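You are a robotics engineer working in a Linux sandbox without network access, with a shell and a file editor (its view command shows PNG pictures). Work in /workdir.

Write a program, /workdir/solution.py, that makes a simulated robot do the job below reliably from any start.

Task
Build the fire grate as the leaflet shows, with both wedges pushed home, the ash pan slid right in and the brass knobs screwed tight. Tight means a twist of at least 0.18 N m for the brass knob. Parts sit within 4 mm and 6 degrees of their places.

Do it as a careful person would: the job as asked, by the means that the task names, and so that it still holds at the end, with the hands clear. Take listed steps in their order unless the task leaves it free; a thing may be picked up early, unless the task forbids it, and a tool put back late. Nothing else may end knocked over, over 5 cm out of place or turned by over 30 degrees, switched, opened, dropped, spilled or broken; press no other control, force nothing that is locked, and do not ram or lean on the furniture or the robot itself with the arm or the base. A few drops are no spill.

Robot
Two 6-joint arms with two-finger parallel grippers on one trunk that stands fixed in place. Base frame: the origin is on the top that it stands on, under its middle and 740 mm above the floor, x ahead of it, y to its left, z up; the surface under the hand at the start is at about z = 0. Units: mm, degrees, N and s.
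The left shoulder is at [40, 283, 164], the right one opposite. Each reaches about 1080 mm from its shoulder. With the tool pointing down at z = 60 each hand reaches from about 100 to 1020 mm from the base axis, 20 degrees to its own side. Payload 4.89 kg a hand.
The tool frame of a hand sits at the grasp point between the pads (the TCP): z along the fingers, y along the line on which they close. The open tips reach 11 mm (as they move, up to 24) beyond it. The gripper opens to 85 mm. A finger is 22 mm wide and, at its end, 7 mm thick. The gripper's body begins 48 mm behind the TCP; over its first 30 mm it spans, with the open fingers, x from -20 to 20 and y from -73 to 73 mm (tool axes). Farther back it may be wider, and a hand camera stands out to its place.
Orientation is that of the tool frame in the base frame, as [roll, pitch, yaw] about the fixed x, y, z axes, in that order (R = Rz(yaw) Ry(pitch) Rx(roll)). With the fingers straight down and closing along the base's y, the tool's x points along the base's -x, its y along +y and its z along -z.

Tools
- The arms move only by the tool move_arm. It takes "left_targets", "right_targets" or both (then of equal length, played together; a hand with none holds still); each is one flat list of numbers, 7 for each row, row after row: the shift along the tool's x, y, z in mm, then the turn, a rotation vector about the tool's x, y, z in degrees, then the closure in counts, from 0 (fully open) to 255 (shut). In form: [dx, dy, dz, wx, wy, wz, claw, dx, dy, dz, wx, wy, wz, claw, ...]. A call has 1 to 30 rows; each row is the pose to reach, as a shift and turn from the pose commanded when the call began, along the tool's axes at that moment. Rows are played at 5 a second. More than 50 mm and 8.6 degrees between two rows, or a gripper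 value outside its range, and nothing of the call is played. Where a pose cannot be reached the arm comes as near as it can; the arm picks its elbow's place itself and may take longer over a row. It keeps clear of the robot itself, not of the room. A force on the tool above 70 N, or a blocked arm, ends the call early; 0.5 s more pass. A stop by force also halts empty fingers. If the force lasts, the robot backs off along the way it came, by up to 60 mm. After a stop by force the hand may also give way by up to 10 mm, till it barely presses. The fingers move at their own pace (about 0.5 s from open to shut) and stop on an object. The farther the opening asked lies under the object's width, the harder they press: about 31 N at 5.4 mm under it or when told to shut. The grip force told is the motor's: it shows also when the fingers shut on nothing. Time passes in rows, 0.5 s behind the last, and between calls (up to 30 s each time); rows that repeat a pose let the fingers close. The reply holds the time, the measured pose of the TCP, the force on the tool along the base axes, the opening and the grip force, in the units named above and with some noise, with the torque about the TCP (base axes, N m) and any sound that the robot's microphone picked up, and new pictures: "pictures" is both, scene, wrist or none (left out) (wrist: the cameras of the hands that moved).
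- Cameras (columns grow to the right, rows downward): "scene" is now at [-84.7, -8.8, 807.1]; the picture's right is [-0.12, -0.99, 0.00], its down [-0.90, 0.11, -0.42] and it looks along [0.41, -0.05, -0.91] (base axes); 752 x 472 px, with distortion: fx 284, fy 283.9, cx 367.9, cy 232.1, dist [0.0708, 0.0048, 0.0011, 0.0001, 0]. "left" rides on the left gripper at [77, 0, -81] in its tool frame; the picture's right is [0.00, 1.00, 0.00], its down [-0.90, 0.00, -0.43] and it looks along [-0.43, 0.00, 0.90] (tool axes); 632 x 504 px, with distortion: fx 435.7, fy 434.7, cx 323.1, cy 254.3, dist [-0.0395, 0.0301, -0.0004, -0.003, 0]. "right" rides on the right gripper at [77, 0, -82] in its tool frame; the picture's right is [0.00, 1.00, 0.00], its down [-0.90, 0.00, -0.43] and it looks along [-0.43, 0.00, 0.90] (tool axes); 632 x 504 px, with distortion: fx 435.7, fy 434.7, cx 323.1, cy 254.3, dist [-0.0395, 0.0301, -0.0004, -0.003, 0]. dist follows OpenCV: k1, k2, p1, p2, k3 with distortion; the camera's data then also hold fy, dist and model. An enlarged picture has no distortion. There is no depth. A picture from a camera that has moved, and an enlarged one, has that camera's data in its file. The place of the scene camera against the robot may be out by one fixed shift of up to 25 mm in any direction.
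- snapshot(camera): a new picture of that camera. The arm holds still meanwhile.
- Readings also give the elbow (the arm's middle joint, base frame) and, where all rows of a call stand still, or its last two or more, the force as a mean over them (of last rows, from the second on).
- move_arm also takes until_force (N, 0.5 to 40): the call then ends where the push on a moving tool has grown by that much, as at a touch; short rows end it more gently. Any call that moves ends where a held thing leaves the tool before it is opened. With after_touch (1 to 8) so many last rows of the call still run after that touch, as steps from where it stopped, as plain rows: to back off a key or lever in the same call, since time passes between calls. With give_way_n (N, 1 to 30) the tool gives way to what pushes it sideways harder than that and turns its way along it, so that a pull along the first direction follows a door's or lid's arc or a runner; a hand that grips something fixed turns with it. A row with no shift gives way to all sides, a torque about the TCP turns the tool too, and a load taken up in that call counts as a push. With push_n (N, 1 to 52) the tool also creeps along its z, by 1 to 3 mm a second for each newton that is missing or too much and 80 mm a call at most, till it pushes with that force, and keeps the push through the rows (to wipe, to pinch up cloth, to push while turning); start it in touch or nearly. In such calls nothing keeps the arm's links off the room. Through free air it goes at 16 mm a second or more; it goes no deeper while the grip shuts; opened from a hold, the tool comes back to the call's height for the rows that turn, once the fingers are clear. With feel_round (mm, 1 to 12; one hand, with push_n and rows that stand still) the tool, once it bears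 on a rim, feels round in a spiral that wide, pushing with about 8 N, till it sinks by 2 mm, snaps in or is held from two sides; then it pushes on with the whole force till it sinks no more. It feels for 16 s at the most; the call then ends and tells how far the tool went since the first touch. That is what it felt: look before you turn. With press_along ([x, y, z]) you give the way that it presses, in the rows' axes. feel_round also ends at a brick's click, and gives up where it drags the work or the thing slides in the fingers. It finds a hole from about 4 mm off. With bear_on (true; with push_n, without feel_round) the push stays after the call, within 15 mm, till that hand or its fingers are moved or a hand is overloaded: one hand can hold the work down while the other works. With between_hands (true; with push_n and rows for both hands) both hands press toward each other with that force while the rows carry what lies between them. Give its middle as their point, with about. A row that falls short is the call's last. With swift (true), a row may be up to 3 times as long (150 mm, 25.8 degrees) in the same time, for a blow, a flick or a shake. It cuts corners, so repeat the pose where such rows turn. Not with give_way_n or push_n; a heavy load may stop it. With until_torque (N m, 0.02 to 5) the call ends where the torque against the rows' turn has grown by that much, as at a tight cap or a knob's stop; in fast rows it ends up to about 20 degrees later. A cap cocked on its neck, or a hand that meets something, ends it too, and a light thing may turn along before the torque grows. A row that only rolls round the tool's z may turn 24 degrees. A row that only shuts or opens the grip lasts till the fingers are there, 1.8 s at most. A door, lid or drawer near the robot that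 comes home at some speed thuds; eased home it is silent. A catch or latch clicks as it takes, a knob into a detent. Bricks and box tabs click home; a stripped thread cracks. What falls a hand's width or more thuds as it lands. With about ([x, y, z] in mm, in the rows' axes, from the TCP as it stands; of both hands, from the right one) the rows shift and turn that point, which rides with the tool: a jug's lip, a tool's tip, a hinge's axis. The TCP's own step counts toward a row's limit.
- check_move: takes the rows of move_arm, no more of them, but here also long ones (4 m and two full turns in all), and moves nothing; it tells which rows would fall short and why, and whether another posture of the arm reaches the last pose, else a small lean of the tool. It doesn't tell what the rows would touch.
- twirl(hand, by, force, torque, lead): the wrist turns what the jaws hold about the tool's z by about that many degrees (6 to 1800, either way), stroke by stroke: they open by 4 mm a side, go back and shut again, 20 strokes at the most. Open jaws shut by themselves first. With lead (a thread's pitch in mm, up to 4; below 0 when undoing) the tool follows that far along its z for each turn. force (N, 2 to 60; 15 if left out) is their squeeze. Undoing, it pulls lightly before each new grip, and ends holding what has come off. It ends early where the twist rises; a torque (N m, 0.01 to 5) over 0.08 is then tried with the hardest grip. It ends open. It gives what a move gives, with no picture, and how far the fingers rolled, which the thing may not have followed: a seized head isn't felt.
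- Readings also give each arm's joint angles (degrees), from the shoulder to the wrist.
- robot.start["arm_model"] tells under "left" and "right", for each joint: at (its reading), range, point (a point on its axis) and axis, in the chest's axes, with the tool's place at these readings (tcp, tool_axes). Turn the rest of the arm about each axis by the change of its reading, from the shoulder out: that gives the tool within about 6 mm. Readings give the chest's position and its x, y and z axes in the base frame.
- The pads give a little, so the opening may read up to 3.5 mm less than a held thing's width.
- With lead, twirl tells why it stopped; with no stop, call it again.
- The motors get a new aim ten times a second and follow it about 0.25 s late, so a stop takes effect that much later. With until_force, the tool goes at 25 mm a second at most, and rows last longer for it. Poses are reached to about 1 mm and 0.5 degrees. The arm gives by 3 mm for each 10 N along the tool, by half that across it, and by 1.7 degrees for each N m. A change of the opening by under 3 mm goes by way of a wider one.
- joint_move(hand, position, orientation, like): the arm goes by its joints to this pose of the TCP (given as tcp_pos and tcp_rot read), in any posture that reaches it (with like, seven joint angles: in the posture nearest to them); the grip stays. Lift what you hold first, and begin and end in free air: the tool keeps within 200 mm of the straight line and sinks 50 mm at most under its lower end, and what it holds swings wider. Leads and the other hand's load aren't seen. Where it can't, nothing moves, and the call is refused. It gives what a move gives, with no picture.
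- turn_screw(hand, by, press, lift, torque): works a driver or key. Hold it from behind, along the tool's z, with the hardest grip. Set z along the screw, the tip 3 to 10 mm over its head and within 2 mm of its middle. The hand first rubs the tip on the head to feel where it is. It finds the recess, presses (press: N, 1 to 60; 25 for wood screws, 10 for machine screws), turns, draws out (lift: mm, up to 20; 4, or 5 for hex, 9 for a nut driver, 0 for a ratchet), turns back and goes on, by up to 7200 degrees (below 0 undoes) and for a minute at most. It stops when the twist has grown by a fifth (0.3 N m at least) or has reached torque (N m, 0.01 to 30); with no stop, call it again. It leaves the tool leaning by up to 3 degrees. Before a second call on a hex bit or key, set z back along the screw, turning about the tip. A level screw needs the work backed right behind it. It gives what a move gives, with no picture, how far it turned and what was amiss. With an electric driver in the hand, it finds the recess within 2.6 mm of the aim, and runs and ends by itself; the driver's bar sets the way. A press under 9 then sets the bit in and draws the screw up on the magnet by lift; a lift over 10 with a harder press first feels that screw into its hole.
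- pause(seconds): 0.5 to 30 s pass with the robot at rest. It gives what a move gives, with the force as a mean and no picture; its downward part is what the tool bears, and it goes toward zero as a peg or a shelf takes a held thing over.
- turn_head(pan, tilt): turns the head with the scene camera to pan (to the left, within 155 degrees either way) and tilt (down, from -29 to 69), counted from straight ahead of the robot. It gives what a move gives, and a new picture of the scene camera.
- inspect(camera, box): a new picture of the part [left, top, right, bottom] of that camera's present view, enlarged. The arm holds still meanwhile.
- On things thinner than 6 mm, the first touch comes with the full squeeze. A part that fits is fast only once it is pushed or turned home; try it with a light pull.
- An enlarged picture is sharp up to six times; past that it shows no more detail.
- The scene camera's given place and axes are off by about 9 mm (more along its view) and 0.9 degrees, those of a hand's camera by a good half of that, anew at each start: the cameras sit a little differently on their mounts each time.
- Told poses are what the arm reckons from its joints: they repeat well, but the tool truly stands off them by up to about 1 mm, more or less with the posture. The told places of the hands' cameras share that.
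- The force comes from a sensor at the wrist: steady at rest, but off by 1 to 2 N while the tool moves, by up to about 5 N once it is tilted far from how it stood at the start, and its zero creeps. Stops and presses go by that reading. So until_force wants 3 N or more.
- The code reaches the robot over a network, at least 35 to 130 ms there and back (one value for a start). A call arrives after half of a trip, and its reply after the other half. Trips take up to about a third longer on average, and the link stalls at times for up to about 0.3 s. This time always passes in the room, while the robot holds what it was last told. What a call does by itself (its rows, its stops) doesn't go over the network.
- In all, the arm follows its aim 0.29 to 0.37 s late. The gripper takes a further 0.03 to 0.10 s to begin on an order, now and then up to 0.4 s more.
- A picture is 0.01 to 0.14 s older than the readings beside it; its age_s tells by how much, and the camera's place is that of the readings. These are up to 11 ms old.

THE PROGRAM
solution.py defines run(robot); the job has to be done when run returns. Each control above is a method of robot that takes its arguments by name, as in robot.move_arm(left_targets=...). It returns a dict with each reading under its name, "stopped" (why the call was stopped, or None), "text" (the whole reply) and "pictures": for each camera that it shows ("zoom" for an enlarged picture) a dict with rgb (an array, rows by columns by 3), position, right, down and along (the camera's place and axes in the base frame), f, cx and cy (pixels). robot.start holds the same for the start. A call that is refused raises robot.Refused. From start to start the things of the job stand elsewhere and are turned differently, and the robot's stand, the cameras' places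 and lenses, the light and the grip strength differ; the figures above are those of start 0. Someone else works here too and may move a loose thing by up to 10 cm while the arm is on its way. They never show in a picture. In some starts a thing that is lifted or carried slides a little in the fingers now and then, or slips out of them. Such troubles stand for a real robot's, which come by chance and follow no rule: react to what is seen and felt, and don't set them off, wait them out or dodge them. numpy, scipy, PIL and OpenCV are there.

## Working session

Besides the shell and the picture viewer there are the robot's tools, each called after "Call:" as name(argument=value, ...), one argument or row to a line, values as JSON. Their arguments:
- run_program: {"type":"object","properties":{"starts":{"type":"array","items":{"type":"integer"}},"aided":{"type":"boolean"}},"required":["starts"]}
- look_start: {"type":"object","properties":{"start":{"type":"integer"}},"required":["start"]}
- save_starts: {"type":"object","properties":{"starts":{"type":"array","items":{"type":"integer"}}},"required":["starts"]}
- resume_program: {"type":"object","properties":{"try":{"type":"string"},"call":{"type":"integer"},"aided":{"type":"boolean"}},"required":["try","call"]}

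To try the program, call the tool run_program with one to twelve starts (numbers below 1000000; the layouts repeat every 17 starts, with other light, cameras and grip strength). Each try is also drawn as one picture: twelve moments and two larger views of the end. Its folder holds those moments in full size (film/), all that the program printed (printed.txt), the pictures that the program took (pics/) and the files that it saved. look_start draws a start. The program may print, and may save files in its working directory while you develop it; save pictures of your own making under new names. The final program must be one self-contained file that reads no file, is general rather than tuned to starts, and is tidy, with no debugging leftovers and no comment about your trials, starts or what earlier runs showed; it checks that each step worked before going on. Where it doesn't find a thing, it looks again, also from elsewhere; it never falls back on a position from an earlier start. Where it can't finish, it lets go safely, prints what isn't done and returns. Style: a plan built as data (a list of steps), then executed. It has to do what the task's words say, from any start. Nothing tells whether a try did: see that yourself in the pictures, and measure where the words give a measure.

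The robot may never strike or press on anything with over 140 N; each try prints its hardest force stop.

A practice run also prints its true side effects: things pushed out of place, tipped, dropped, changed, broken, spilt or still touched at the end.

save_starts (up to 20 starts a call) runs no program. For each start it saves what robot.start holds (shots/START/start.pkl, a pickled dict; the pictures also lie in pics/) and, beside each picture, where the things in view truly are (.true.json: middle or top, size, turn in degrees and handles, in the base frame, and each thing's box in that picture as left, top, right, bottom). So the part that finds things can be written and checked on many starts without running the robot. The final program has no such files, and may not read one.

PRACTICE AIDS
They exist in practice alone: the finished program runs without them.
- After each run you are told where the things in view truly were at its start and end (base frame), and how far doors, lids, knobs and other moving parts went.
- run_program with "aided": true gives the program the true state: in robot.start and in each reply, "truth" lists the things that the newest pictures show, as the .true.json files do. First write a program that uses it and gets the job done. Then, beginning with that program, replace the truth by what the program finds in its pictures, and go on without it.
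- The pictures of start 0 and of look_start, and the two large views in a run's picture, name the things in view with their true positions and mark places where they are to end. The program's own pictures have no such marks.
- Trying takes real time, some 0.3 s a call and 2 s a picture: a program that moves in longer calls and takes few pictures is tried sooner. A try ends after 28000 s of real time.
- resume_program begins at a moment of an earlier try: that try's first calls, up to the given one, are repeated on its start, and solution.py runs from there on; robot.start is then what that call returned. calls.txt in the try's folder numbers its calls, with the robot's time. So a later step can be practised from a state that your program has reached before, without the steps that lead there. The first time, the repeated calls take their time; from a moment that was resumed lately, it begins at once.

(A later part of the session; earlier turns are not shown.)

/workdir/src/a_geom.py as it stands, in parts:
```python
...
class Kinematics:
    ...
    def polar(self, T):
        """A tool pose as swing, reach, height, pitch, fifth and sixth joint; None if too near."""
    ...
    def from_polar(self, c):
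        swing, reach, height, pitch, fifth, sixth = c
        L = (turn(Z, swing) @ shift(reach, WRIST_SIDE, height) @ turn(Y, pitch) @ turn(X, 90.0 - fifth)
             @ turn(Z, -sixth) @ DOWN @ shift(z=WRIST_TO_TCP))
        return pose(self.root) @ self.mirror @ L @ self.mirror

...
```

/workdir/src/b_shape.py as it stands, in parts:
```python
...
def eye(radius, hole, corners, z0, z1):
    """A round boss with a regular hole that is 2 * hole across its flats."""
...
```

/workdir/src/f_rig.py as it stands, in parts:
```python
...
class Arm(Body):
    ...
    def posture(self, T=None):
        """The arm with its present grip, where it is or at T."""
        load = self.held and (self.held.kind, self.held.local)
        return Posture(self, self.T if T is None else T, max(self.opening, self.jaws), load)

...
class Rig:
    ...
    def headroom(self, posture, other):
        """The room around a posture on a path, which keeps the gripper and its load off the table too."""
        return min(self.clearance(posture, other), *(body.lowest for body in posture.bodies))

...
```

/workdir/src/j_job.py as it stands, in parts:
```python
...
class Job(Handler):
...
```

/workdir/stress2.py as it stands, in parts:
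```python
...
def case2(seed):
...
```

Call:
run_program(
  starts=[68,69,70,71,72,73,74,75,76,93],
  aided=true,
)

```text
start 68: the program ran to its end; ended at 1415 s after 572 calls; force stops 0; side effects: none; picture: runs/022_start68/film.png
truly, at the start (base frame, mm): grate frame middle [371.0, 14.0, 44.0], turned 89.0 degrees; grate bar middle [270.0, 440.0, 20.0], turned -8.0 degrees; grate bar middle [49.0, 177.0, 20.0], turned -97.0 degrees; grate bar middle [418.0, 313.0, 20.0], turned 84.0 degrees; grate bar middle [233.0, 321.0, 20.0], turned 7.0 degrees; grate bar middle [252.0, 275.0, 20.0], turned 5.0 degrees; grate bar middle [294.0, 207.0, 20.0], turned 2.0 degrees; grate bar middle [285.0, 172.0, 20.0], turned 0.0 degrees; flat keeper middle [318.0, -391.0, 4.0], turned 99.0 degrees; bright wedge middle [486.0, -166.0, 9.0], turned -20.0 degrees; front post middle [445.0, -356.0, 69.0], turned -90.0 degrees; bright wedge middle [389.0, -322.0, 9.0], turned -78.0 degrees; front post middle [445.0, -414.0, 69.0], turned -90.0 degrees; plain rail middle [173.0, -18.0, 6.0], turned -91.0 degrees; twisted rail middle [132.0, -250.0, 6.0], turned 14.0 degrees; arched fireback middle [515.0, -310.0, 54.0], turned -90.0 degrees
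truly, at the end (base frame, mm): grate frame middle [371.0, 14.0, 44.0], turned 89.0 degrees; grate bar middle [367.0, 76.0, 63.0], turned -1.0 degrees; grate bar middle [366.0, 14.0, 63.0], turned -1.0 degrees; grate bar middle [364.0, -79.0, 63.0], turned -1.0 degrees; grate bar middle [365.0, -17.0, 63.0], turned -1.0 degrees; grate bar middle [364.0, -48.0, 63.0], turned -2.0 degrees; grate bar middle [368.0, 107.0, 63.0], turned -1.0 degrees; grate bar middle [367.0, 45.0, 63.0], turned -1.0 degrees; flat keeper middle [366.0, 14.0, 62.0], turned 89.0 degrees; bright wedge middle [369.0, 137.0, 75.0], turned 89.0 degrees; front post middle [466.0, 134.0, 83.0], turned -95.0 degrees; bright wedge middle [363.0, -109.0, 75.0], turned -92.0 degrees; front post middle [460.0, -110.0, 83.0], turned -95.0 degrees; plain rail middle [463.0, 11.0, 86.0], turned -91.0 degrees; twisted rail middle [462.0, 12.0, 132.0], turned 89.0 degrees; arched fireback middle [273.0, 17.0, 86.0], turned 89.0 degrees

start 69: the program ran to its end; ended at 1557 s after 593 calls; force stops 0; side effects: none; picture: runs/022_start69/film.png
truly, at the start (base frame, mm): grate frame middle [354.0, 19.0, 44.0], turned -101.0 degrees; grate bar middle [251.0, 471.0, 20.0], turned 163.0 degrees; grate bar middle [261.0, 396.0, 20.0], turned -7.0 degrees; grate bar middle [232.0, 329.0, 20.0], turned 3.0 degrees; grate bar middle [134.0, 288.0, 20.0], turned -3.0 degrees; grate bar middle [200.0, 252.0, 20.0], turned -3.0 degrees; grate bar middle [154.0, 204.0, 20.0], turned -3.0 degrees; grate bar middle [146.0, 30.0, 20.0], turned 124.0 degrees; flat keeper middle [265.0, -320.0, 4.0], turned -90.0 degrees; bright wedge middle [317.0, -221.0, 9.0], turned 125.0 degrees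; front post middle [395.0, -356.0, 69.0], turned -90.0 degrees; bright wedge middle [336.0, -316.0, 9.0], turned 124.0 degrees; front post middle [395.0, -414.0, 69.0], turned -90.0 degrees; plain rail middle [205.0, -315.0, 6.0], turned 92.0 degrees; twisted rail middle [105.0, -226.0, 6.0], turned -107.0 degrees; arched fireback middle [465.0, -310.0, 54.0], turned -90.0 degrees
truly, at the end (base frame, mm): grate frame middle [354.0, 19.0, 44.0], turned -101.0 degrees; grate bar middle [347.0, -43.0, 63.0], turned 169.0 degrees; grate bar middle [371.0, 79.0, 63.0], turned 169.0 degrees; grate bar middle [376.0, 110.0, 63.0], turned -11.0 degrees; grate bar middle [359.0, 18.0, 63.0], turned -10.0 degrees; grate bar middle [365.0, 49.0, 63.0], turned -11.0 degrees; grate bar middle [342.0, -74.0, 63.0], turned -11.0 degrees; grate bar middle [353.0, -13.0, 63.0], turned 169.0 degrees; flat keeper middle [359.0, 18.0, 62.0], turned -101.0 degrees; bright wedge middle [382.0, 139.0, 75.0], turned 79.0 degrees; front post middle [241.0, -84.0, 83.0], turned -104.0 degrees; bright wedge middle [337.0, -103.0, 75.0], turned -101.0 degrees; front post middle [286.0, 156.0, 83.0], turned -14.0 degrees; plain rail middle [264.0, 36.0, 86.0], turned -101.0 degrees; twisted rail middle [264.0, 37.0, 132.0], turned -101.0 degrees; arched fireback middle [451.0, 1.0, 86.0], turned -101.0 degrees

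start 70: the program ran to its end; ended at 1675 s after 694 calls; force stops 0; side effects: none; picture: runs/022_start70/film.png
truly, at the start (base frame, mm): grate frame middle [395.0, 59.0, 44.0], turned -89.0 degrees; grate bar middle [70.0, 199.0, 20.0], turned 89.0 degrees; grate bar middle [322.0, 561.0, 20.0], turned 7.0 degrees; grate bar middle [198.0, 408.0, 20.0], turned 126.0 degrees; grate bar middle [287.0, 258.0, 20.0], turned -12.0 degrees; grate bar middle [173.0, 119.0, 20.0], turned 138.0 degrees; grate bar middle [156.0, 10.0, 20.0], turned 174.0 degrees; flat keeper middle [429.0, -464.0, 4.0], turned -178.0 degrees; bright wedge middle [367.0, -183.0, 9.0], turned 123.0 degrees; front post middle [445.0, -306.0, 69.0], turned -90.0 degrees; bright wedge middle [364.0, -284.0, 9.0], turned -65.0 degrees; front post middle [445.0, -364.0, 69.0], turned -90.0 degrees; plain rail middle [250.0, -297.0, 6.0], turned -73.0 degrees; twisted rail middle [112.0, -190.0, 6.0], turned 78.0 degrees; arched fireback middle [515.0, -260.0, 54.0], turned -90.0 degrees; ash pan middle [515.0, 415.0, 14.0], turned -84.0 degrees
truly, at the end (base frame, mm): grate frame middle [395.0, 59.0, 44.0], turned -89.0 degrees; grate bar middle [402.0, -4.0, 63.0], turned -179.0 degrees; grate bar middle [400.0, 28.0, 63.0], turned 1.0 degrees; grate bar middle [400.0, 152.0, 63.0], turned -179.0 degrees; grate bar middle [400.0, 90.0, 63.0], turned -179.0 degrees; grate bar middle [400.0, 59.0, 63.0], turned 1.0 degrees; grate bar middle [402.0, -35.0, 63.0], turned -179.0 degrees; grate bar middle [399.0, 121.0, 63.0], turned -179.0 degrees; flat keeper middle [401.0, 59.0, 62.0], turned -89.0 degrees; bright wedge middle [399.0, 182.0, 75.0], turned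 91.0 degrees; front post middle [305.0, -64.0, 83.0], turned -92.0 degrees; bright wedge middle [402.0, -64.0, 75.0], turned -89.0 degrees; front post middle [302.0, 179.0, 83.0], turned -3.0 degrees; plain rail middle [303.0, 57.0, 86.0], turned -89.0 degrees; twisted rail middle [303.0, 57.0, 132.0], turned -89.0 degrees; arched fireback middle [493.0, 61.0, 86.0], turned -89.0 degrees

start 71: the program ran to its end; ended at 1583 s after 630 calls; force stops 0; side effects: none; picture: runs/022_start71/film.png
truly, at the start (base frame, mm): grate frame middle [409.0, -27.0, 44.0], turned -87.0 degrees; grate bar middle [293.0, 332.0, 20.0], turned -2.0 degrees; grate bar middle [117.0, 264.0, 20.0], turned -178.0 degrees; grate bar middle [284.0, 422.0, 20.0], turned 146.0 degrees; grate bar middle [323.0, 250.0, 20.0], turned -9.0 degrees; grate bar middle [224.0, -28.0, 20.0], turned -61.0 degrees; grate bar middle [263.0, 175.0, 20.0], turned 12.0 degrees; grate bar middle [126.0, 85.0, 20.0], turned 166.0 degrees; flat keeper middle [303.0, -384.0, 4.0], turned -89.0 degrees; bright wedge middle [421.0, -286.0, 9.0], turned 88.0 degrees; front post middle [445.0, -406.0, 69.0], turned -90.0 degrees; bright wedge middle [390.0, -378.0, 9.0], turned 137.0 degrees; front post middle [445.0, -464.0, 69.0], turned -90.0 degrees; plain rail middle [199.0, -363.0, 6.0], turned -82.0 degrees; twisted rail middle [76.0, -221.0, 6.0], turned -95.0 degrees; arched fireback middle [515.0, -360.0, 54.0], turned -90.0 degrees
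truly, at the end (base frame, mm): grate frame middle [409.0, -27.0, 44.0], turned -87.0 degrees; grate bar middle [419.0, -120.0, 63.0], turned 3.0 degrees; grate bar middle [414.0, -27.0, 63.0], turned -177.0 degrees; grate bar middle [416.0, -58.0, 63.0], turned 3.0 degrees; grate bar middle [412.0, 36.0, 63.0], turned 3.0 degrees; grate bar middle [417.0, -89.0, 63.0], turned 3.0 degrees; grate bar middle [410.0, 66.0, 63.0], turned 3.0 degrees; grate bar middle [412.0, 5.0, 63.0], turned -177.0 degrees; flat keeper middle [414.0, -27.0, 62.0], turned -87.0 degrees; bright wedge middle [420.0, -150.0, 75.0], turned -87.0 degrees; front post middle [311.0, 90.0, 83.0], turned -91.0 degrees; bright wedge middle [407.0, 96.0, 75.0], turned 93.0 degrees; front post middle [323.0, -153.0, 83.0], turned -90.0 degrees; plain rail middle [317.0, -32.0, 86.0], turned 93.0 degrees; twisted rail middle [318.0, -32.0, 132.0], turned -87.0 degrees; arched fireback middle [507.0, -22.0, 86.0], turned -87.0 degrees

start 72: the program ran to its end; ended at 1685 s after 638 calls; force stops 0; side effects: none; picture: runs/022_start72/film.png
truly, at the start (base frame, mm): grate frame middle [323.0, -69.0, 44.0], turned 9.0 degrees; grate bar middle [240.0, 467.0, 20.0], turned -171.0 degrees; grate bar middle [95.0, 303.0, 20.0], turned -178.0 degrees; grate bar middle [232.0, 124.0, 20.0], turned 176.0 degrees; grate bar middle [222.0, 255.0, 20.0], turned 2.0 degrees; grate bar middle [287.0, 211.0, 20.0], turned 7.0 degrees; grate bar middle [266.0, 172.0, 20.0], turned -1.0 degrees; grate bar middle [462.0, 138.0, 20.0], turned 17.0 degrees; flat keeper middle [317.0, -488.0, 4.0], turned 98.0 degrees; bright wedge middle [346.0, -294.0, 9.0], turned -113.0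 degrees; front post middle [445.0, -406.0, 69.0], turned -90.0 degrees; bright wedge middle [397.0, -382.0, 9.0], turned -97.0 degrees; front post middle [445.0, -464.0, 69.0], turned -90.0 degrees; plain rail middle [260.0, -370.0, 6.0], turned -90.0 degrees; twisted rail middle [185.0, -382.0, 6.0], turned -85.0 degrees; arched fireback middle [515.0, -360.0, 54.0], turned -90.0 degrees
truly, at the end (base frame, mm): grate frame middle [323.0, -69.0, 44.0], turned 9.0 degrees; grate bar middle [354.0, -59.0, 63.0], turned 99.0 degrees; grate bar middle [322.0, -63.0, 63.0], turned 98.0 degrees; grate bar middle [261.0, -73.0, 63.0], turned 99.0 degrees; grate bar middle [292.0, -68.0, 63.0], turned 98.0 degrees; grate bar middle [384.0, -54.0, 63.0], turned -82.0 degrees; grate bar middle [415.0, -50.0, 63.0], turned -81.0 degrees; grate bar middle [230.0, -77.0, 63.0], turned 99.0 degrees; flat keeper middle [323.0, -64.0, 62.0], turned -171.0 degrees; bright wedge middle [201.0, -82.0, 75.0], turned -171.0 degrees; front post middle [217.0, -178.0, 83.0], turned 7.0 degrees; bright wedge middle [445.0, -45.0, 75.0], turned 9.0 degrees; front post middle [458.0, -141.0, 83.0], turned 5.0 degrees; plain rail middle [337.0, -159.0, 86.0], turned 9.0 degrees; twisted rail middle [337.0, -159.0, 132.0], turned -172.0 degrees; arched fireback middle [309.0, 28.0, 86.0], turned 9.0 degrees

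start 73: the program ran to its end; ended at 1493 s after 590 calls; force stops 0; side effects: none; picture: runs/022_start73/film.png
truly, at the start (base frame, mm): grate frame middle [364.0, 57.0, 44.0], turned -89.0 degrees; grate bar middle [337.0, 514.0, 20.0], turned -163.0 degrees; grate bar middle [240.0, 453.0, 20.0], turned -2.0 degrees; grate bar middle [333.0, 384.0, 20.0], turned 26.0 degrees; grate bar middle [136.0, 70.0, 20.0], turned -63.0 degrees; grate bar middle [280.0, 312.0, 20.0], turned 3.0 degrees; grate bar middle [109.0, 207.0, 20.0], turned -1.0 degrees; grate bar middle [440.0, 332.0, 20.0], turned -93.0 degrees; flat keeper middle [262.0, -246.0, 4.0], turned -91.0 degrees; bright wedge middle [314.0, -138.0, 9.0], turned -122.0 degrees; front post middle [395.0, -306.0, 69.0], turned -90.0 degrees; bright wedge middle [312.0, -341.0, 9.0], turned 112.0 degrees; front post middle [395.0, -364.0, 69.0], turned -90.0 degrees; plain rail middle [215.0, -229.0, 6.0], turned 91.0 degrees; twisted rail middle [144.0, -264.0, 6.0], turned -91.0 degrees; arched fireback middle [465.0, -260.0, 54.0], turned -90.0 degrees
truly, at the end (base frame, mm): grate frame middle [364.0, 57.0, 44.0], turned -89.0 degrees; grate bar middle [367.0, 150.0, 63.0], turned -179.0 degrees; grate bar middle [369.0, 88.0, 63.0], turned 2.0 degrees; grate bar middle [372.0, -36.0, 63.0], turned 1.0 degrees; grate bar middle [370.0, 26.0, 63.0], turned 2.0 degrees; grate bar middle [371.0, -5.0, 63.0], turned 1.0 degrees; grate bar middle [369.0, 57.0, 63.0], turned 1.0 degrees; grate bar middle [368.0, 119.0, 63.0], turned -179.0 degrees; flat keeper middle [370.0, 57.0, 62.0], turned -89.0 degrees; bright wedge middle [367.0, 181.0, 75.0], turned 91.0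 degrees; front post middle [275.0, -67.0, 83.0], turned -91.0 degrees; bright wedge middle [372.0, -66.0, 75.0], turned -89.0 degrees; front post middle [270.0, 177.0, 83.0], turned -3.0 degrees; plain rail middle [273.0, 55.0, 86.0], turned -89.0 degrees; twisted rail middle [272.0, 55.0, 132.0], turned -89.0 degrees; arched fireback middle [462.0, 59.0, 86.0], turned -89.0 degrees

start 74: the program ran to its end; ended at 1602 s after 639 calls; force stops 0; side effects: none; picture: runs/022_start74/film.png
truly, at the start (base frame, mm): grate frame middle [300.0, 67.0, 44.0], turned -3.0 degrees; grate bar middle [286.0, 535.0, 20.0], turned 0.0 degrees; grate bar middle [227.0, 483.0, 20.0], turned 7.0 degrees; grate bar middle [244.0, 347.0, 20.0], turned -31.0 degrees; grate bar middle [350.0, 341.0, 20.0], turned -82.0 degrees; grate bar middle [87.0, 258.0, 20.0], turned 50.0 degrees; grate bar middle [291.0, 222.0, 20.0], turned -180.0 degrees; flat keeper middle [254.0, -205.0, 4.0], turned -83.0 degrees; bright wedge middle [346.0, -158.0, 9.0], turned 29.0 degrees; front post middle [395.0, -256.0, 69.0], turned -90.0 degrees; bright wedge middle [326.0, -324.0, 9.0], turned -38.0 degrees; front post middle [395.0, -314.0, 69.0], turned -90.0 degrees; plain rail middle [44.0, -279.0, 6.0], turned -172.0 degrees; twisted rail middle [91.0, 4.0, 6.0], turned 91.0 degrees; arched fireback middle [465.0, -210.0, 54.0], turned -90.0 degrees; ash pan middle [554.0, 443.0, 14.0], turned 114.0 degrees
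truly, at the end (base frame, mm): grate frame middle [300.0, 67.0, 44.0], turned -3.0 degrees; grate bar middle [207.0, 77.0, 63.0], turned -93.0 degrees; grate bar middle [270.0, 74.0, 63.0], turned -94.0 degrees; grate bar middle [363.0, 68.0, 63.0], turned -93.0 degrees; grate bar middle [301.0, 72.0, 63.0], turned -94.0 degrees; grate bar middle [238.0, 76.0, 63.0], turned -93.0 degrees; grate bar middle [332.0, 70.0, 63.0], turned 86.0 degrees; grate bar middle [394.0, 67.0, 63.0], turned 87.0 degrees; flat keeper middle [301.0, 72.0, 62.0], turned -3.0 degrees; bright wedge middle [178.0, 80.0, 75.0], turned 176.0 degrees; front post middle [417.0, -32.0, 83.0], turned -7.0 degrees; bright wedge middle [423.0, 64.0, 75.0], turned -4.0 degrees; front post middle [173.0, -18.0, 83.0], turned -7.0 degrees; plain rail middle [295.0, -25.0, 86.0], turned 177.0 degrees; twisted rail middle [295.0, -25.0, 132.0], turned 177.0 degrees; arched fireback middle [306.0, 165.0, 86.0], turned -4.0 degrees

start 75: the program ran to its end; ended at 1772 s after 681 calls; force stops 0; side effects: none; picture: runs/022_start75/film.png
truly, at the start (base frame, mm): grate frame middle [407.0, -47.0, 44.0], turned -96.0 degrees; grate bar middle [233.0, 395.0, 20.0], turned -179.0 degrees; grate bar middle [136.0, 44.0, 20.0], turned -123.0 degrees; grate bar middle [249.0, 331.0, 20.0], turned -20.0 degrees; grate bar middle [113.0, 215.0, 20.0], turned -146.0 degrees; grate bar middle [399.0, 470.0, 20.0], turned 17.0 degrees; grate bar middle [314.0, 150.0, 20.0], turned 0.0 degrees; grate bar middle [285.0, 122.0, 20.0], turned 0.0 degrees; flat keeper middle [310.0, -371.0, 4.0], turned -90.0 degrees; bright wedge middle [384.0, -237.0, 9.0], turned -32.0 degrees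; front post middle [445.0, -406.0, 69.0], turned -90.0 degrees; bright wedge middle [438.0, -306.0, 9.0], turned -120.0 degrees; front post middle [445.0, -464.0, 69.0], turned -90.0 degrees; plain rail middle [247.0, -417.0, 6.0], turned -86.0 degrees; twisted rail middle [147.0, -228.0, 6.0], turned 74.0 degrees; arched fireback middle [515.0, -360.0, 54.0], turned -90.0 degrees
truly, at the end (base frame, mm): grate frame middle [407.0, -47.0, 44.0], turned -96.0 degrees; grate bar middle [419.0, 14.0, 63.0], turned -6.0 degrees; grate bar middle [403.0, -141.0, 63.0], turned 174.0 degrees; grate bar middle [422.0, 45.0, 63.0], turned -6.0 degrees; grate bar middle [409.0, -79.0, 63.0], turned 174.0 degrees; grate bar middle [413.0, -48.0, 63.0], turned -6.0 degrees; grate bar middle [405.0, -110.0, 63.0], turned -6.0 degrees; grate bar middle [415.0, -17.0, 63.0], turned -6.0 degrees; flat keeper middle [412.0, -49.0, 62.0], turned -96.0 degrees; bright wedge middle [400.0, -171.0, 75.0], turned -96.0 degrees; front post middle [303.0, -159.0, 83.0], turned -100.0 degrees; bright wedge middle [425.0, 74.0, 75.0], turned 83.0 degrees; front post middle [329.0, 84.0, 83.0], turned -100.0 degrees; plain rail middle [316.0, -38.0, 86.0], turned -96.0 degrees; twisted rail middle [316.0, -37.0, 132.0], turned 84.0 degrees; arched fireback middle [504.0, -57.0, 86.0], turned -96.0 degrees

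start 76: the program ran to its end; ended at 1652 s after 664 calls; force stops 0; side effects: none; picture: runs/022_start76/film.png
truly, at the start (base frame, mm): grate frame middle [380.0, 52.0, 44.0], turned -84.0 degrees; grate bar middle [165.0, 548.0, 20.0], turned 154.0 degrees; grate bar middle [430.0, 532.0, 20.0], turned 177.0 degrees; grate bar middle [263.0, 273.0, 20.0], turned -13.0 degrees; grate bar middle [331.0, 381.0, 20.0], turned -7.0 degrees; grate bar middle [336.0, 449.0, 20.0], turned -3.0 degrees; grate bar middle [123.0, 167.0, 20.0], turned 47.0 degrees; grate bar middle [285.0, 222.0, 20.0], turned 0.0 degrees; flat keeper middle [299.0, -280.0, 4.0], turned -85.0 degrees; bright wedge middle [392.0, -158.0, 9.0], turned -65.0 degrees; front post middle [445.0, -306.0, 69.0], turned -90.0 degrees; bright wedge middle [380.0, -265.0, 9.0], turned 96.0 degrees; front post middle [445.0, -364.0, 69.0], turned -90.0 degrees; plain rail middle [158.0, -397.0, 6.0], turned -91.0 degrees; twisted rail middle [176.0, -83.0, 6.0], turned 104.0 degrees; arched fireback middle [515.0, -260.0, 54.0], turned -90.0 degrees
truly, at the end (base frame, mm): grate frame middle [380.0, 52.0, 44.0], turned -85.0 degrees; grate bar middle [385.0, 53.0, 63.0], turned -174.0 degrees; grate bar middle [391.0, -9.0, 63.0], turned 5.0 degrees; grate bar middle [382.0, 84.0, 63.0], turned 6.0 degrees; grate bar middle [379.0, 115.0, 63.0], turned 6.0 degrees; grate bar middle [393.0, -40.0, 63.0], turned -175.0 degrees; grate bar middle [376.0, 146.0, 63.0], turned 5.0 degrees; grate bar middle [389.0, 22.0, 63.0], turned 6.0 degrees; flat keeper middle [386.0, 53.0, 62.0], turned -84.0 degrees; bright wedge middle [373.0, 175.0, 75.0], turned 96.0 degrees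; front post middle [300.0, -78.0, 83.0], turned -88.0 degrees; bright wedge middle [397.0, -70.0, 75.0], turned -84.0 degrees; front post middle [277.0, 165.0, 83.0], turned 2.0 degrees; plain rail middle [289.0, 44.0, 86.0], turned 95.0 degrees; twisted rail middle [289.0, 44.0, 132.0], turned 96.0 degrees; arched fireback middle [478.0, 62.0, 86.0], turned -85.0 degrees

start 93: the program ran to its end; ended at 1488 s after 592 calls; force stops 0; side effects: none; picture: runs/022_start93/film.png
truly, at the start (base frame, mm): grate frame middle [380.0, 52.0, 44.0], turned -84.0 degrees; grate bar middle [430.0, 532.0, 20.0], turned 177.0 degrees; grate bar middle [263.0, 273.0, 20.0], turned -13.0 degrees; grate bar middle [331.0, 381.0, 20.0], turned -7.0 degrees; grate bar middle [336.0, 449.0, 20.0], turned -3.0 degrees; grate bar middle [123.0, 167.0, 20.0], turned 47.0 degrees; grate bar middle [285.0, 222.0, 20.0], turned 0.0 degrees; flat keeper middle [299.0, -280.0, 4.0], turned -85.0 degrees; bright wedge middle [392.0, -158.0, 9.0], turned -65.0 degrees; front post middle [445.0, -306.0, 69.0], turned -90.0 degrees; bright wedge middle [380.0, -265.0, 9.0], turned 96.0 degrees; front post middle [445.0, -364.0, 69.0], turned -90.0 degrees; plain rail middle [158.0, -397.0, 6.0], turned -91.0 degrees; twisted rail middle [176.0, -83.0, 6.0], turned 104.0 degrees; arched fireback middle [515.0, -260.0, 54.0], turned -90.0 degrees; ash pan middle [564.0, 366.0, 14.0], turned 157.0 degrees
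truly, at the end (base frame, mm): grate frame middle [380.0, 53.0, 44.0], turned -85.0 degrees; grate bar middle [385.0, 53.0, 63.0], turned -174.0 degrees; grate bar middle [391.0, -9.0, 63.0], turned 5.0 degrees; grate bar middle [382.0, 84.0, 63.0], turned 6.0 degrees; grate bar middle [379.0, 115.0, 63.0], turned 6.0 degrees; grate bar middle [376.0, 146.0, 63.0], turned -175.0 degrees; grate bar middle [394.0, -40.0, 63.0], turned 5.0 degrees; grate bar middle [388.0, 22.0, 63.0], turned 5.0 degrees; flat keeper middle [386.0, 53.0, 62.0], turned -85.0 degrees; bright wedge middle [373.0, 175.0, 75.0], turned 96.0 degrees; front post middle [300.0, -78.0, 83.0], turned -88.0 degrees; bright wedge middle [397.0, -70.0, 75.0], turned -84.0 degrees; front post middle [277.0, 165.0, 83.0], turned 2.0 degrees; plain rail middle [288.0, 44.0, 86.0], turned 96.0 degrees; twisted rail middle [288.0, 44.0, 132.0], turned 96.0 degrees; arched fireback middle [477.0, 62.0, 86.0], turned -85.0 degrees
```

```bash
cd /workdir; for d in runs/022_*; do echo "== $d"; grep -h -E "Trouble|leant|built|Not done|thud|BUG|sound|hardest" $d/printed.txt | cut -c1-170; done; wc -l v/s2.txt; grep FAIL v/s2.txt
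```

```text
== runs/022_start68
The grate is built.
== runs/022_start69
The grate is built.
== runs/022_start70
Trouble: the bar did not come up (stopped in row 13 (left hand): the held thing left the tool; the commanded pose is now the measured one)
Trouble: the bar did not come up (stopped in row 9 (left hand): the held thing left the tool; the commanded pose is now the measured one)
Trouble: the pan did not come up (stopped in row 13 (left hand): the held thing left the tool; the commanded pose is now the measured one)
The grate is built.
== runs/022_start71
Trouble: the bar did not come up (stopped in row 11 (left hand): the held thing left the tool; the commanded pose is now the measured one)
Trouble: the keeper did not come up (stopped in row 13 (right hand): the held thing left the tool; the commanded pose is now the measured one)
      [490] heard: thud stopped in row 14 (right hand): the held thing left the tool; the commanded pose is now the measured one
Trouble: the right arm ended 79 mm short (stopped in row 14 (right hand): the held thing left the tool; the commanded pose is now the measured one)
The grate is built.
== runs/022_start72
Trouble: the pan did not come up (stopped in row 11 (left hand): the held thing left the tool; the commanded pose is now the measured one)
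The grate is built.
== runs/022_start73
The grate is built.
== runs/022_start74
The grate is built.
== runs/022_start75
Trouble: the keeper did not come up (stopped in row 9 (right hand): the held thing left the tool; the commanded pose is now the measured one)
Trouble: the wedge did not come up (stopped in row 8 (right hand): the held thing left the tool; the commanded pose is now the measured one)
Trouble: the plain rail has slid too far in the fingers
The grate is built.
== runs/022_start76
Trouble: the bar did not come up (stopped in row 8 (left hand): the held thing left the tool; the commanded pose is now the measured one)
Trouble: the left arm ended 223 mm short (stopped in row 1 (left hand): the held thing left the tool; the commanded pose is now the measured one)
Trouble: the fingers met something on their way to the keeper
The grate is built.
== runs/022_start93
The grate is built.
140 v/s2.txt
bar 27 8 [188. 616.] 18s rows 0 FAIL no hand can bring the bar to its place @lower/fetch
bar 42 0 [-39. 213.] 15s rows 0 baR8 FAIL there is no clear way for the right arm @lower/fetch/pick_up/take/hover/travel
bar 107 12 [195. 390.] 36s rows 43 baL10 FAIL there is no clear way for the left arm @lower/fetch/travel
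```

```bash
cd /workdir; grep -h -B6 -A12 "fingers met" runs/022_start76/printed.txt | cut -c1-170;  grep -h -B6 -A14 "thud" runs/022_start71/printed.txt | cut -c1-170; grep -h -B8 -A10 "slid too far" runs/022_start75/printed.txt | cut -c1-170
```

```text
     seat 257 [0.95, 0.98] [  0.2  -0.1   0.    0.   -0.  179.8]
CK 07 keeper call 258 t 534.6 cpu 66
   move keeper [ 298. -281.    0.] right at [ 0.   0.  25.8] z [ 0.  0. -1.] open 44.6 cost 2.5
     look 262 0.98 [-0.6  0.1  0.   0.   0.   0. ]
      [264] stopped in row 9 (right hand): touch
     down 264 [ 0.5  0.7 -3.3  0.4  0.3  0. ] F [ 1.2 -0.1  1.1] M [-1.  9.  2.] w 45.2
Trouble: the fingers met something on their way to the keeper
   @ 264 perform/set_in/lower/fetch/pick_up/take/grip 
CK 07_264 keeper call 264 t 550.8 cpu 66
   leaflet [0.88, 0.76] 3
   doubt keeper [ 298. -281.    4.] 0.1 6.5
   found keeper 2.67 [ 270.1 -225.6    4.7] [ 0. -0.  1.]
   move keeper [ 270. -226.    0.] right at [ 0.   0.  25.8] z [ 0.  0. -1.] open 44.6 cost 2.4
     look 285 0.98 [-0.2  0.4  0.   0.   0.  -0. ]
     down 287 [ 0.9 -0.2 -0.2  0.1  0.2 -0. ] F [0.4 0.2 0.5] M [-5.  5.  2.] w 45.2
     lifted 289 F [ 0.4 -0.1 -4.2] M [-1.  5.  1.] w 22.8
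     frame [ 0.3 -0.2 -0.1 -0.   0.   0. ] [0.94, 0.9, 0.96] [-0.3 -0.4  0.4] [ 0.4 -0.1 -0.4]
     grip 294 [0.95, 0.9] [ 0.4 -0.1  1.5 -0.5 -0.2 -0. ]
      [297] stopped in row 7 (right hand): touch
     seat 482 [0.93, 1.0] [ -0.8   0.4   0.    0.   -0.  179.9]
CK 18 twisted rail call 483 t 967.3 cpu 98
   move twisted rail [  76. -221.    0.] right at [ 4.5  0.  28.3] z [-0.5  0.  -0.9] open 33 cost 5.8
     look 485 0.91 [ 0.1  0.   0.   0.   0.  -0.1]
     down 487 [-0.1  0.3  0.3 -0.  -0.1  0. ] F [ 0.9 -0.3  0.9] M [10. 19. -7.] w 32.6
     lifted 489 F [ 0.9 -0.2 -2.6] M [-2. 17. -7.] w 11.9
      [490] heard: thud stopped in row 14 (right hand): the held thing left the tool; the commanded pose is now the measured one
Trouble: the right arm ended 79 mm short (stopped in row 14 (right hand): the held thing left the tool; the commanded pose is now the measured one)
   @ 490 perform/set_in/lower/fetch/shift_aside/put_down/travel/follow 
CK 18_490 twisted rail call 490 t 995.3 cpu 108
   leaflet [0.73, 0.94] 2
   found twisted rail 2.4 [ 239.  -191.1    6. ] [ 0. -0. -1.]
   move twisted rail [ 239. -191.    1.] right at [ 0.   0.  26.1] z [ 0.  0. -1.] open 33 cost 1.4
     look 509 0.88 [-0.3 -0.1  0.   0.   0.   0.1]
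     down 511 [-0.5  0.5  0.4  0.  -0.1  0. ] F [-0.6 -0.5 -0.2] M [10. -7.  2.] w 32.6
     lifted 513 F [-0.3 -0.1 -2.6] M [ 3. -4. -1.] w 11.6
     frame [ 0.2 -0.1 -0.1 -0.   0.   0. ] [0.89, 0.89, 0.91] [-0.5 -0.   0.3] [-0.7 -0.1 -0.3]
     grip 518 [0.93, 0.87] [-0.6 -0.1  0.4  1.7  0.2  0. ]
     lean [-0.2  0.4] -0.02
      [521] stopped in row 5 (right hand): touch
     in 521 [ 0.4 -0.  -0.3  0.  -0.1  0.3] F [-0.5  0.3 -2.1] M [-2. -7.  0.] w 11.6
   move plain rail [ 247. -417.    0.] right at [-52.5   0.   28.3] z [ 0.5  0.  -0.9] open 33.4 cost 6.8
     look 469 0.92 [-0.2 -0.2  0.   0.   0.   0. ]
     down 471 [ 0.1 -0.1 -0.  -0.1  0.2  0.4] F [-0.8  0.6  0.8] M [-13. -10.  -4.] w 33.2
     lifted 473 F [-1.   0.8 -2.7] M [-26. -12.  -8.] w 12.0
     grip 475 [0.95, 0.9] [-0.3  0.3 -0.4  0.   0.4 -0. ]
     frame [ 0.5  0.  -0.3  0.  -0.   0. ] [0.84, 0.81, 0.91] [ 0.1 -0.   0.6] [ 0.2 -0.1  0.1]
     grip 482 [0.26, 0.9] [-0.6  0.2  1.4  0.1 12.9 -0. ]
     lean [ 0.4 -0.1] -0.15
Trouble: the plain rail has slid too far in the fingers
   @ 482 perform/set_in/lower/line_up 
CK 17_482 plain rail call 482 t 1042.6 cpu 181
      [488] stopped in row 12 (right hand): touch
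   leaflet [0.68, 0.82] 6
   move plain rail [ 247. -418.   -0.] left at [ 6.   0.  28.5] z [-0.3  0.  -1. ] open 20.4 cost 6.9
     look 510 0.98 [ 2.  -0.3  0.  -0.   0.   0. ]
     down 512 [-0.6 -0.1 -0.1  0.3  0.2 -0.1] F [-0.6 -0.9  1.2] M [15. -7.  3.] w 20.8
     lifted 514 F [-0.1 -1.6 -2.5] M [22. -1. -3.] w 12.0
     frame [-0.3 -0.2  0.1 -0.   0.   0. ] [0.89, 0.85, 0.87] [-0.1  0.   0.4] [ 0.3  0.1 -0.5]
     grip 519 [0.93, 0.87] [ 0.2 -0.  -0.6 -0.1  0.1 -0. ]
```

```bash
cd /workdir; (timeout 500 python3 stress2.py s 107 -v > v/a.txt 2>&1 &  timeout 500 python3 stress2.py s 42 -v > v/b.txt 2>&1; wait); cat v/a.txt v/b.txt
```

```text
   move bar [195. 390.   0.] left at [74.3  0.  42.2] z [-0.3  0.2 -1. ] open 20.8 cost 10.2
from [223.3 459.6  54.8] own:7 other [ 515.  -269.9  332.2] goal [447.6 -29.1 116.2] bar13:13 [ -54.6  197.5  120.8   17.1   95.6 -164.7] [  32.7  620.8  185.8   12.6   81.7 -147.2]
0 False own:7 True
1 False own:7 True
2 False own:7 True
3 False own:7 True
4 False own:7 True
5 False own:7 True
6 False own:7 True
7 False own:7 True
8 False own:7 True
bar 107 12 [195. 390.] 44s rows 43 baL10 FAIL there is no clear way for the left arm @lower/fetch/travel/travel
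   move bar [-39. 213.   0.] right at [ 0.   0.  28.6] z [ 0.  0. -1.] open 33.8 cost 8.3
from [ 515.2 -269.7  332.4] mast0:30 other [515.2 270.2 332. ] goal [-38.7 213.2 103.6] mast0:30 [  1.9 458.6 410.4  -0.3  89.8  -0.1] [ 86.8 626.6 181.6  -0.   90.   -5.6]
5 False mast0:30 True
bar 42 0 [-39. 213.] 18s rows 0 baR8 FAIL there is no clear way for the right arm @lower/fetch/pick_up/take/hover/travel/travel
```

```bash
cd /workdir; cat > t67.py <<'E'
from stress2 import *
job,i,name=case2(107)
def travel(arm,goal,later=()):
    if arm.held:
        a=arm.kinematics.polar(arm.aim); o=arm.other.posture().whole
        print(job.headroom(arm.posture(),o), arm.held.lowest)
        for k,d in enumerate((5,15,15,5,5,5)):
            for s in (-1,1):
                print(k,s,[(round(job.headroom(p,o)),why(job,p,o)) for m in (1,2,4,8) for p in [arm.posture(arm.kinematics.from_polar(a+np.eye(6)[k]*d*s*m))]])
        sys.exit()
    Job.travel(job,arm,goal,later)
job.travel=travel; go(name,job,i,i+1)
E
python t67.py
```

```text
6.7388784792858445 12.322152082008643
0 -1 [(7, 'own:7'), (7, 'own:7'), (-4, 'wall:-4'), (-48, 'wall:-48')]
0 1 [(7, 'own:7'), (5, 'keeper16:5'), (-5, 'keeper16:-5'), (1, 'keeper15:1')]
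1 -1 [(-8, 'own:-8'), (-22, 'own:-22'), (-51, 'own:-51'), (-30, 'reach')]
1 1 [(12, 'keeper16:17'), (12, 'keeper16:14'), (9, 'keeper16:9'), (-39, 'wall:-39')]
2 -1 [(-3, 'joint2:2'), (-18, 'joint2:-6'), (-48, 'reach'), (-108, 'reach')]
2 1 [(4, 'own:5'), (-11, 'own:6'), (-39, 'wrist:-15'), (-78, 'wrist:-54')]
3 -1 [(-2, 'joint2:5'), (-14, 'joint2:-0'), (-33, 'reach'), (-50, 'reach')]
3 1 [(-5, 'own:-5'), (-16, 'own:-16'), (-34, 'own:-34'), (-93, 'own:-93')]
4 -1 [(2, 'keeper16:2'), (-4, 'keeper16:-4'), (8, 'own:8'), (11, 'joint2:11')]
4 1 [(5, 'own:5'), (-4, 'wrist:-4'), (-50, 'wrist:-50'), (-36, 'wrist:-36')]
5 -1 [(5, 'own:5'), (-9, 'joint5:-9'), (-30, 'reach'), (-35, 'wrist:-35')]
5 1 [(8, 'own:8'), (9, 'own:9'), (5, 'own:7'), (-7, 'own:-7')]
```

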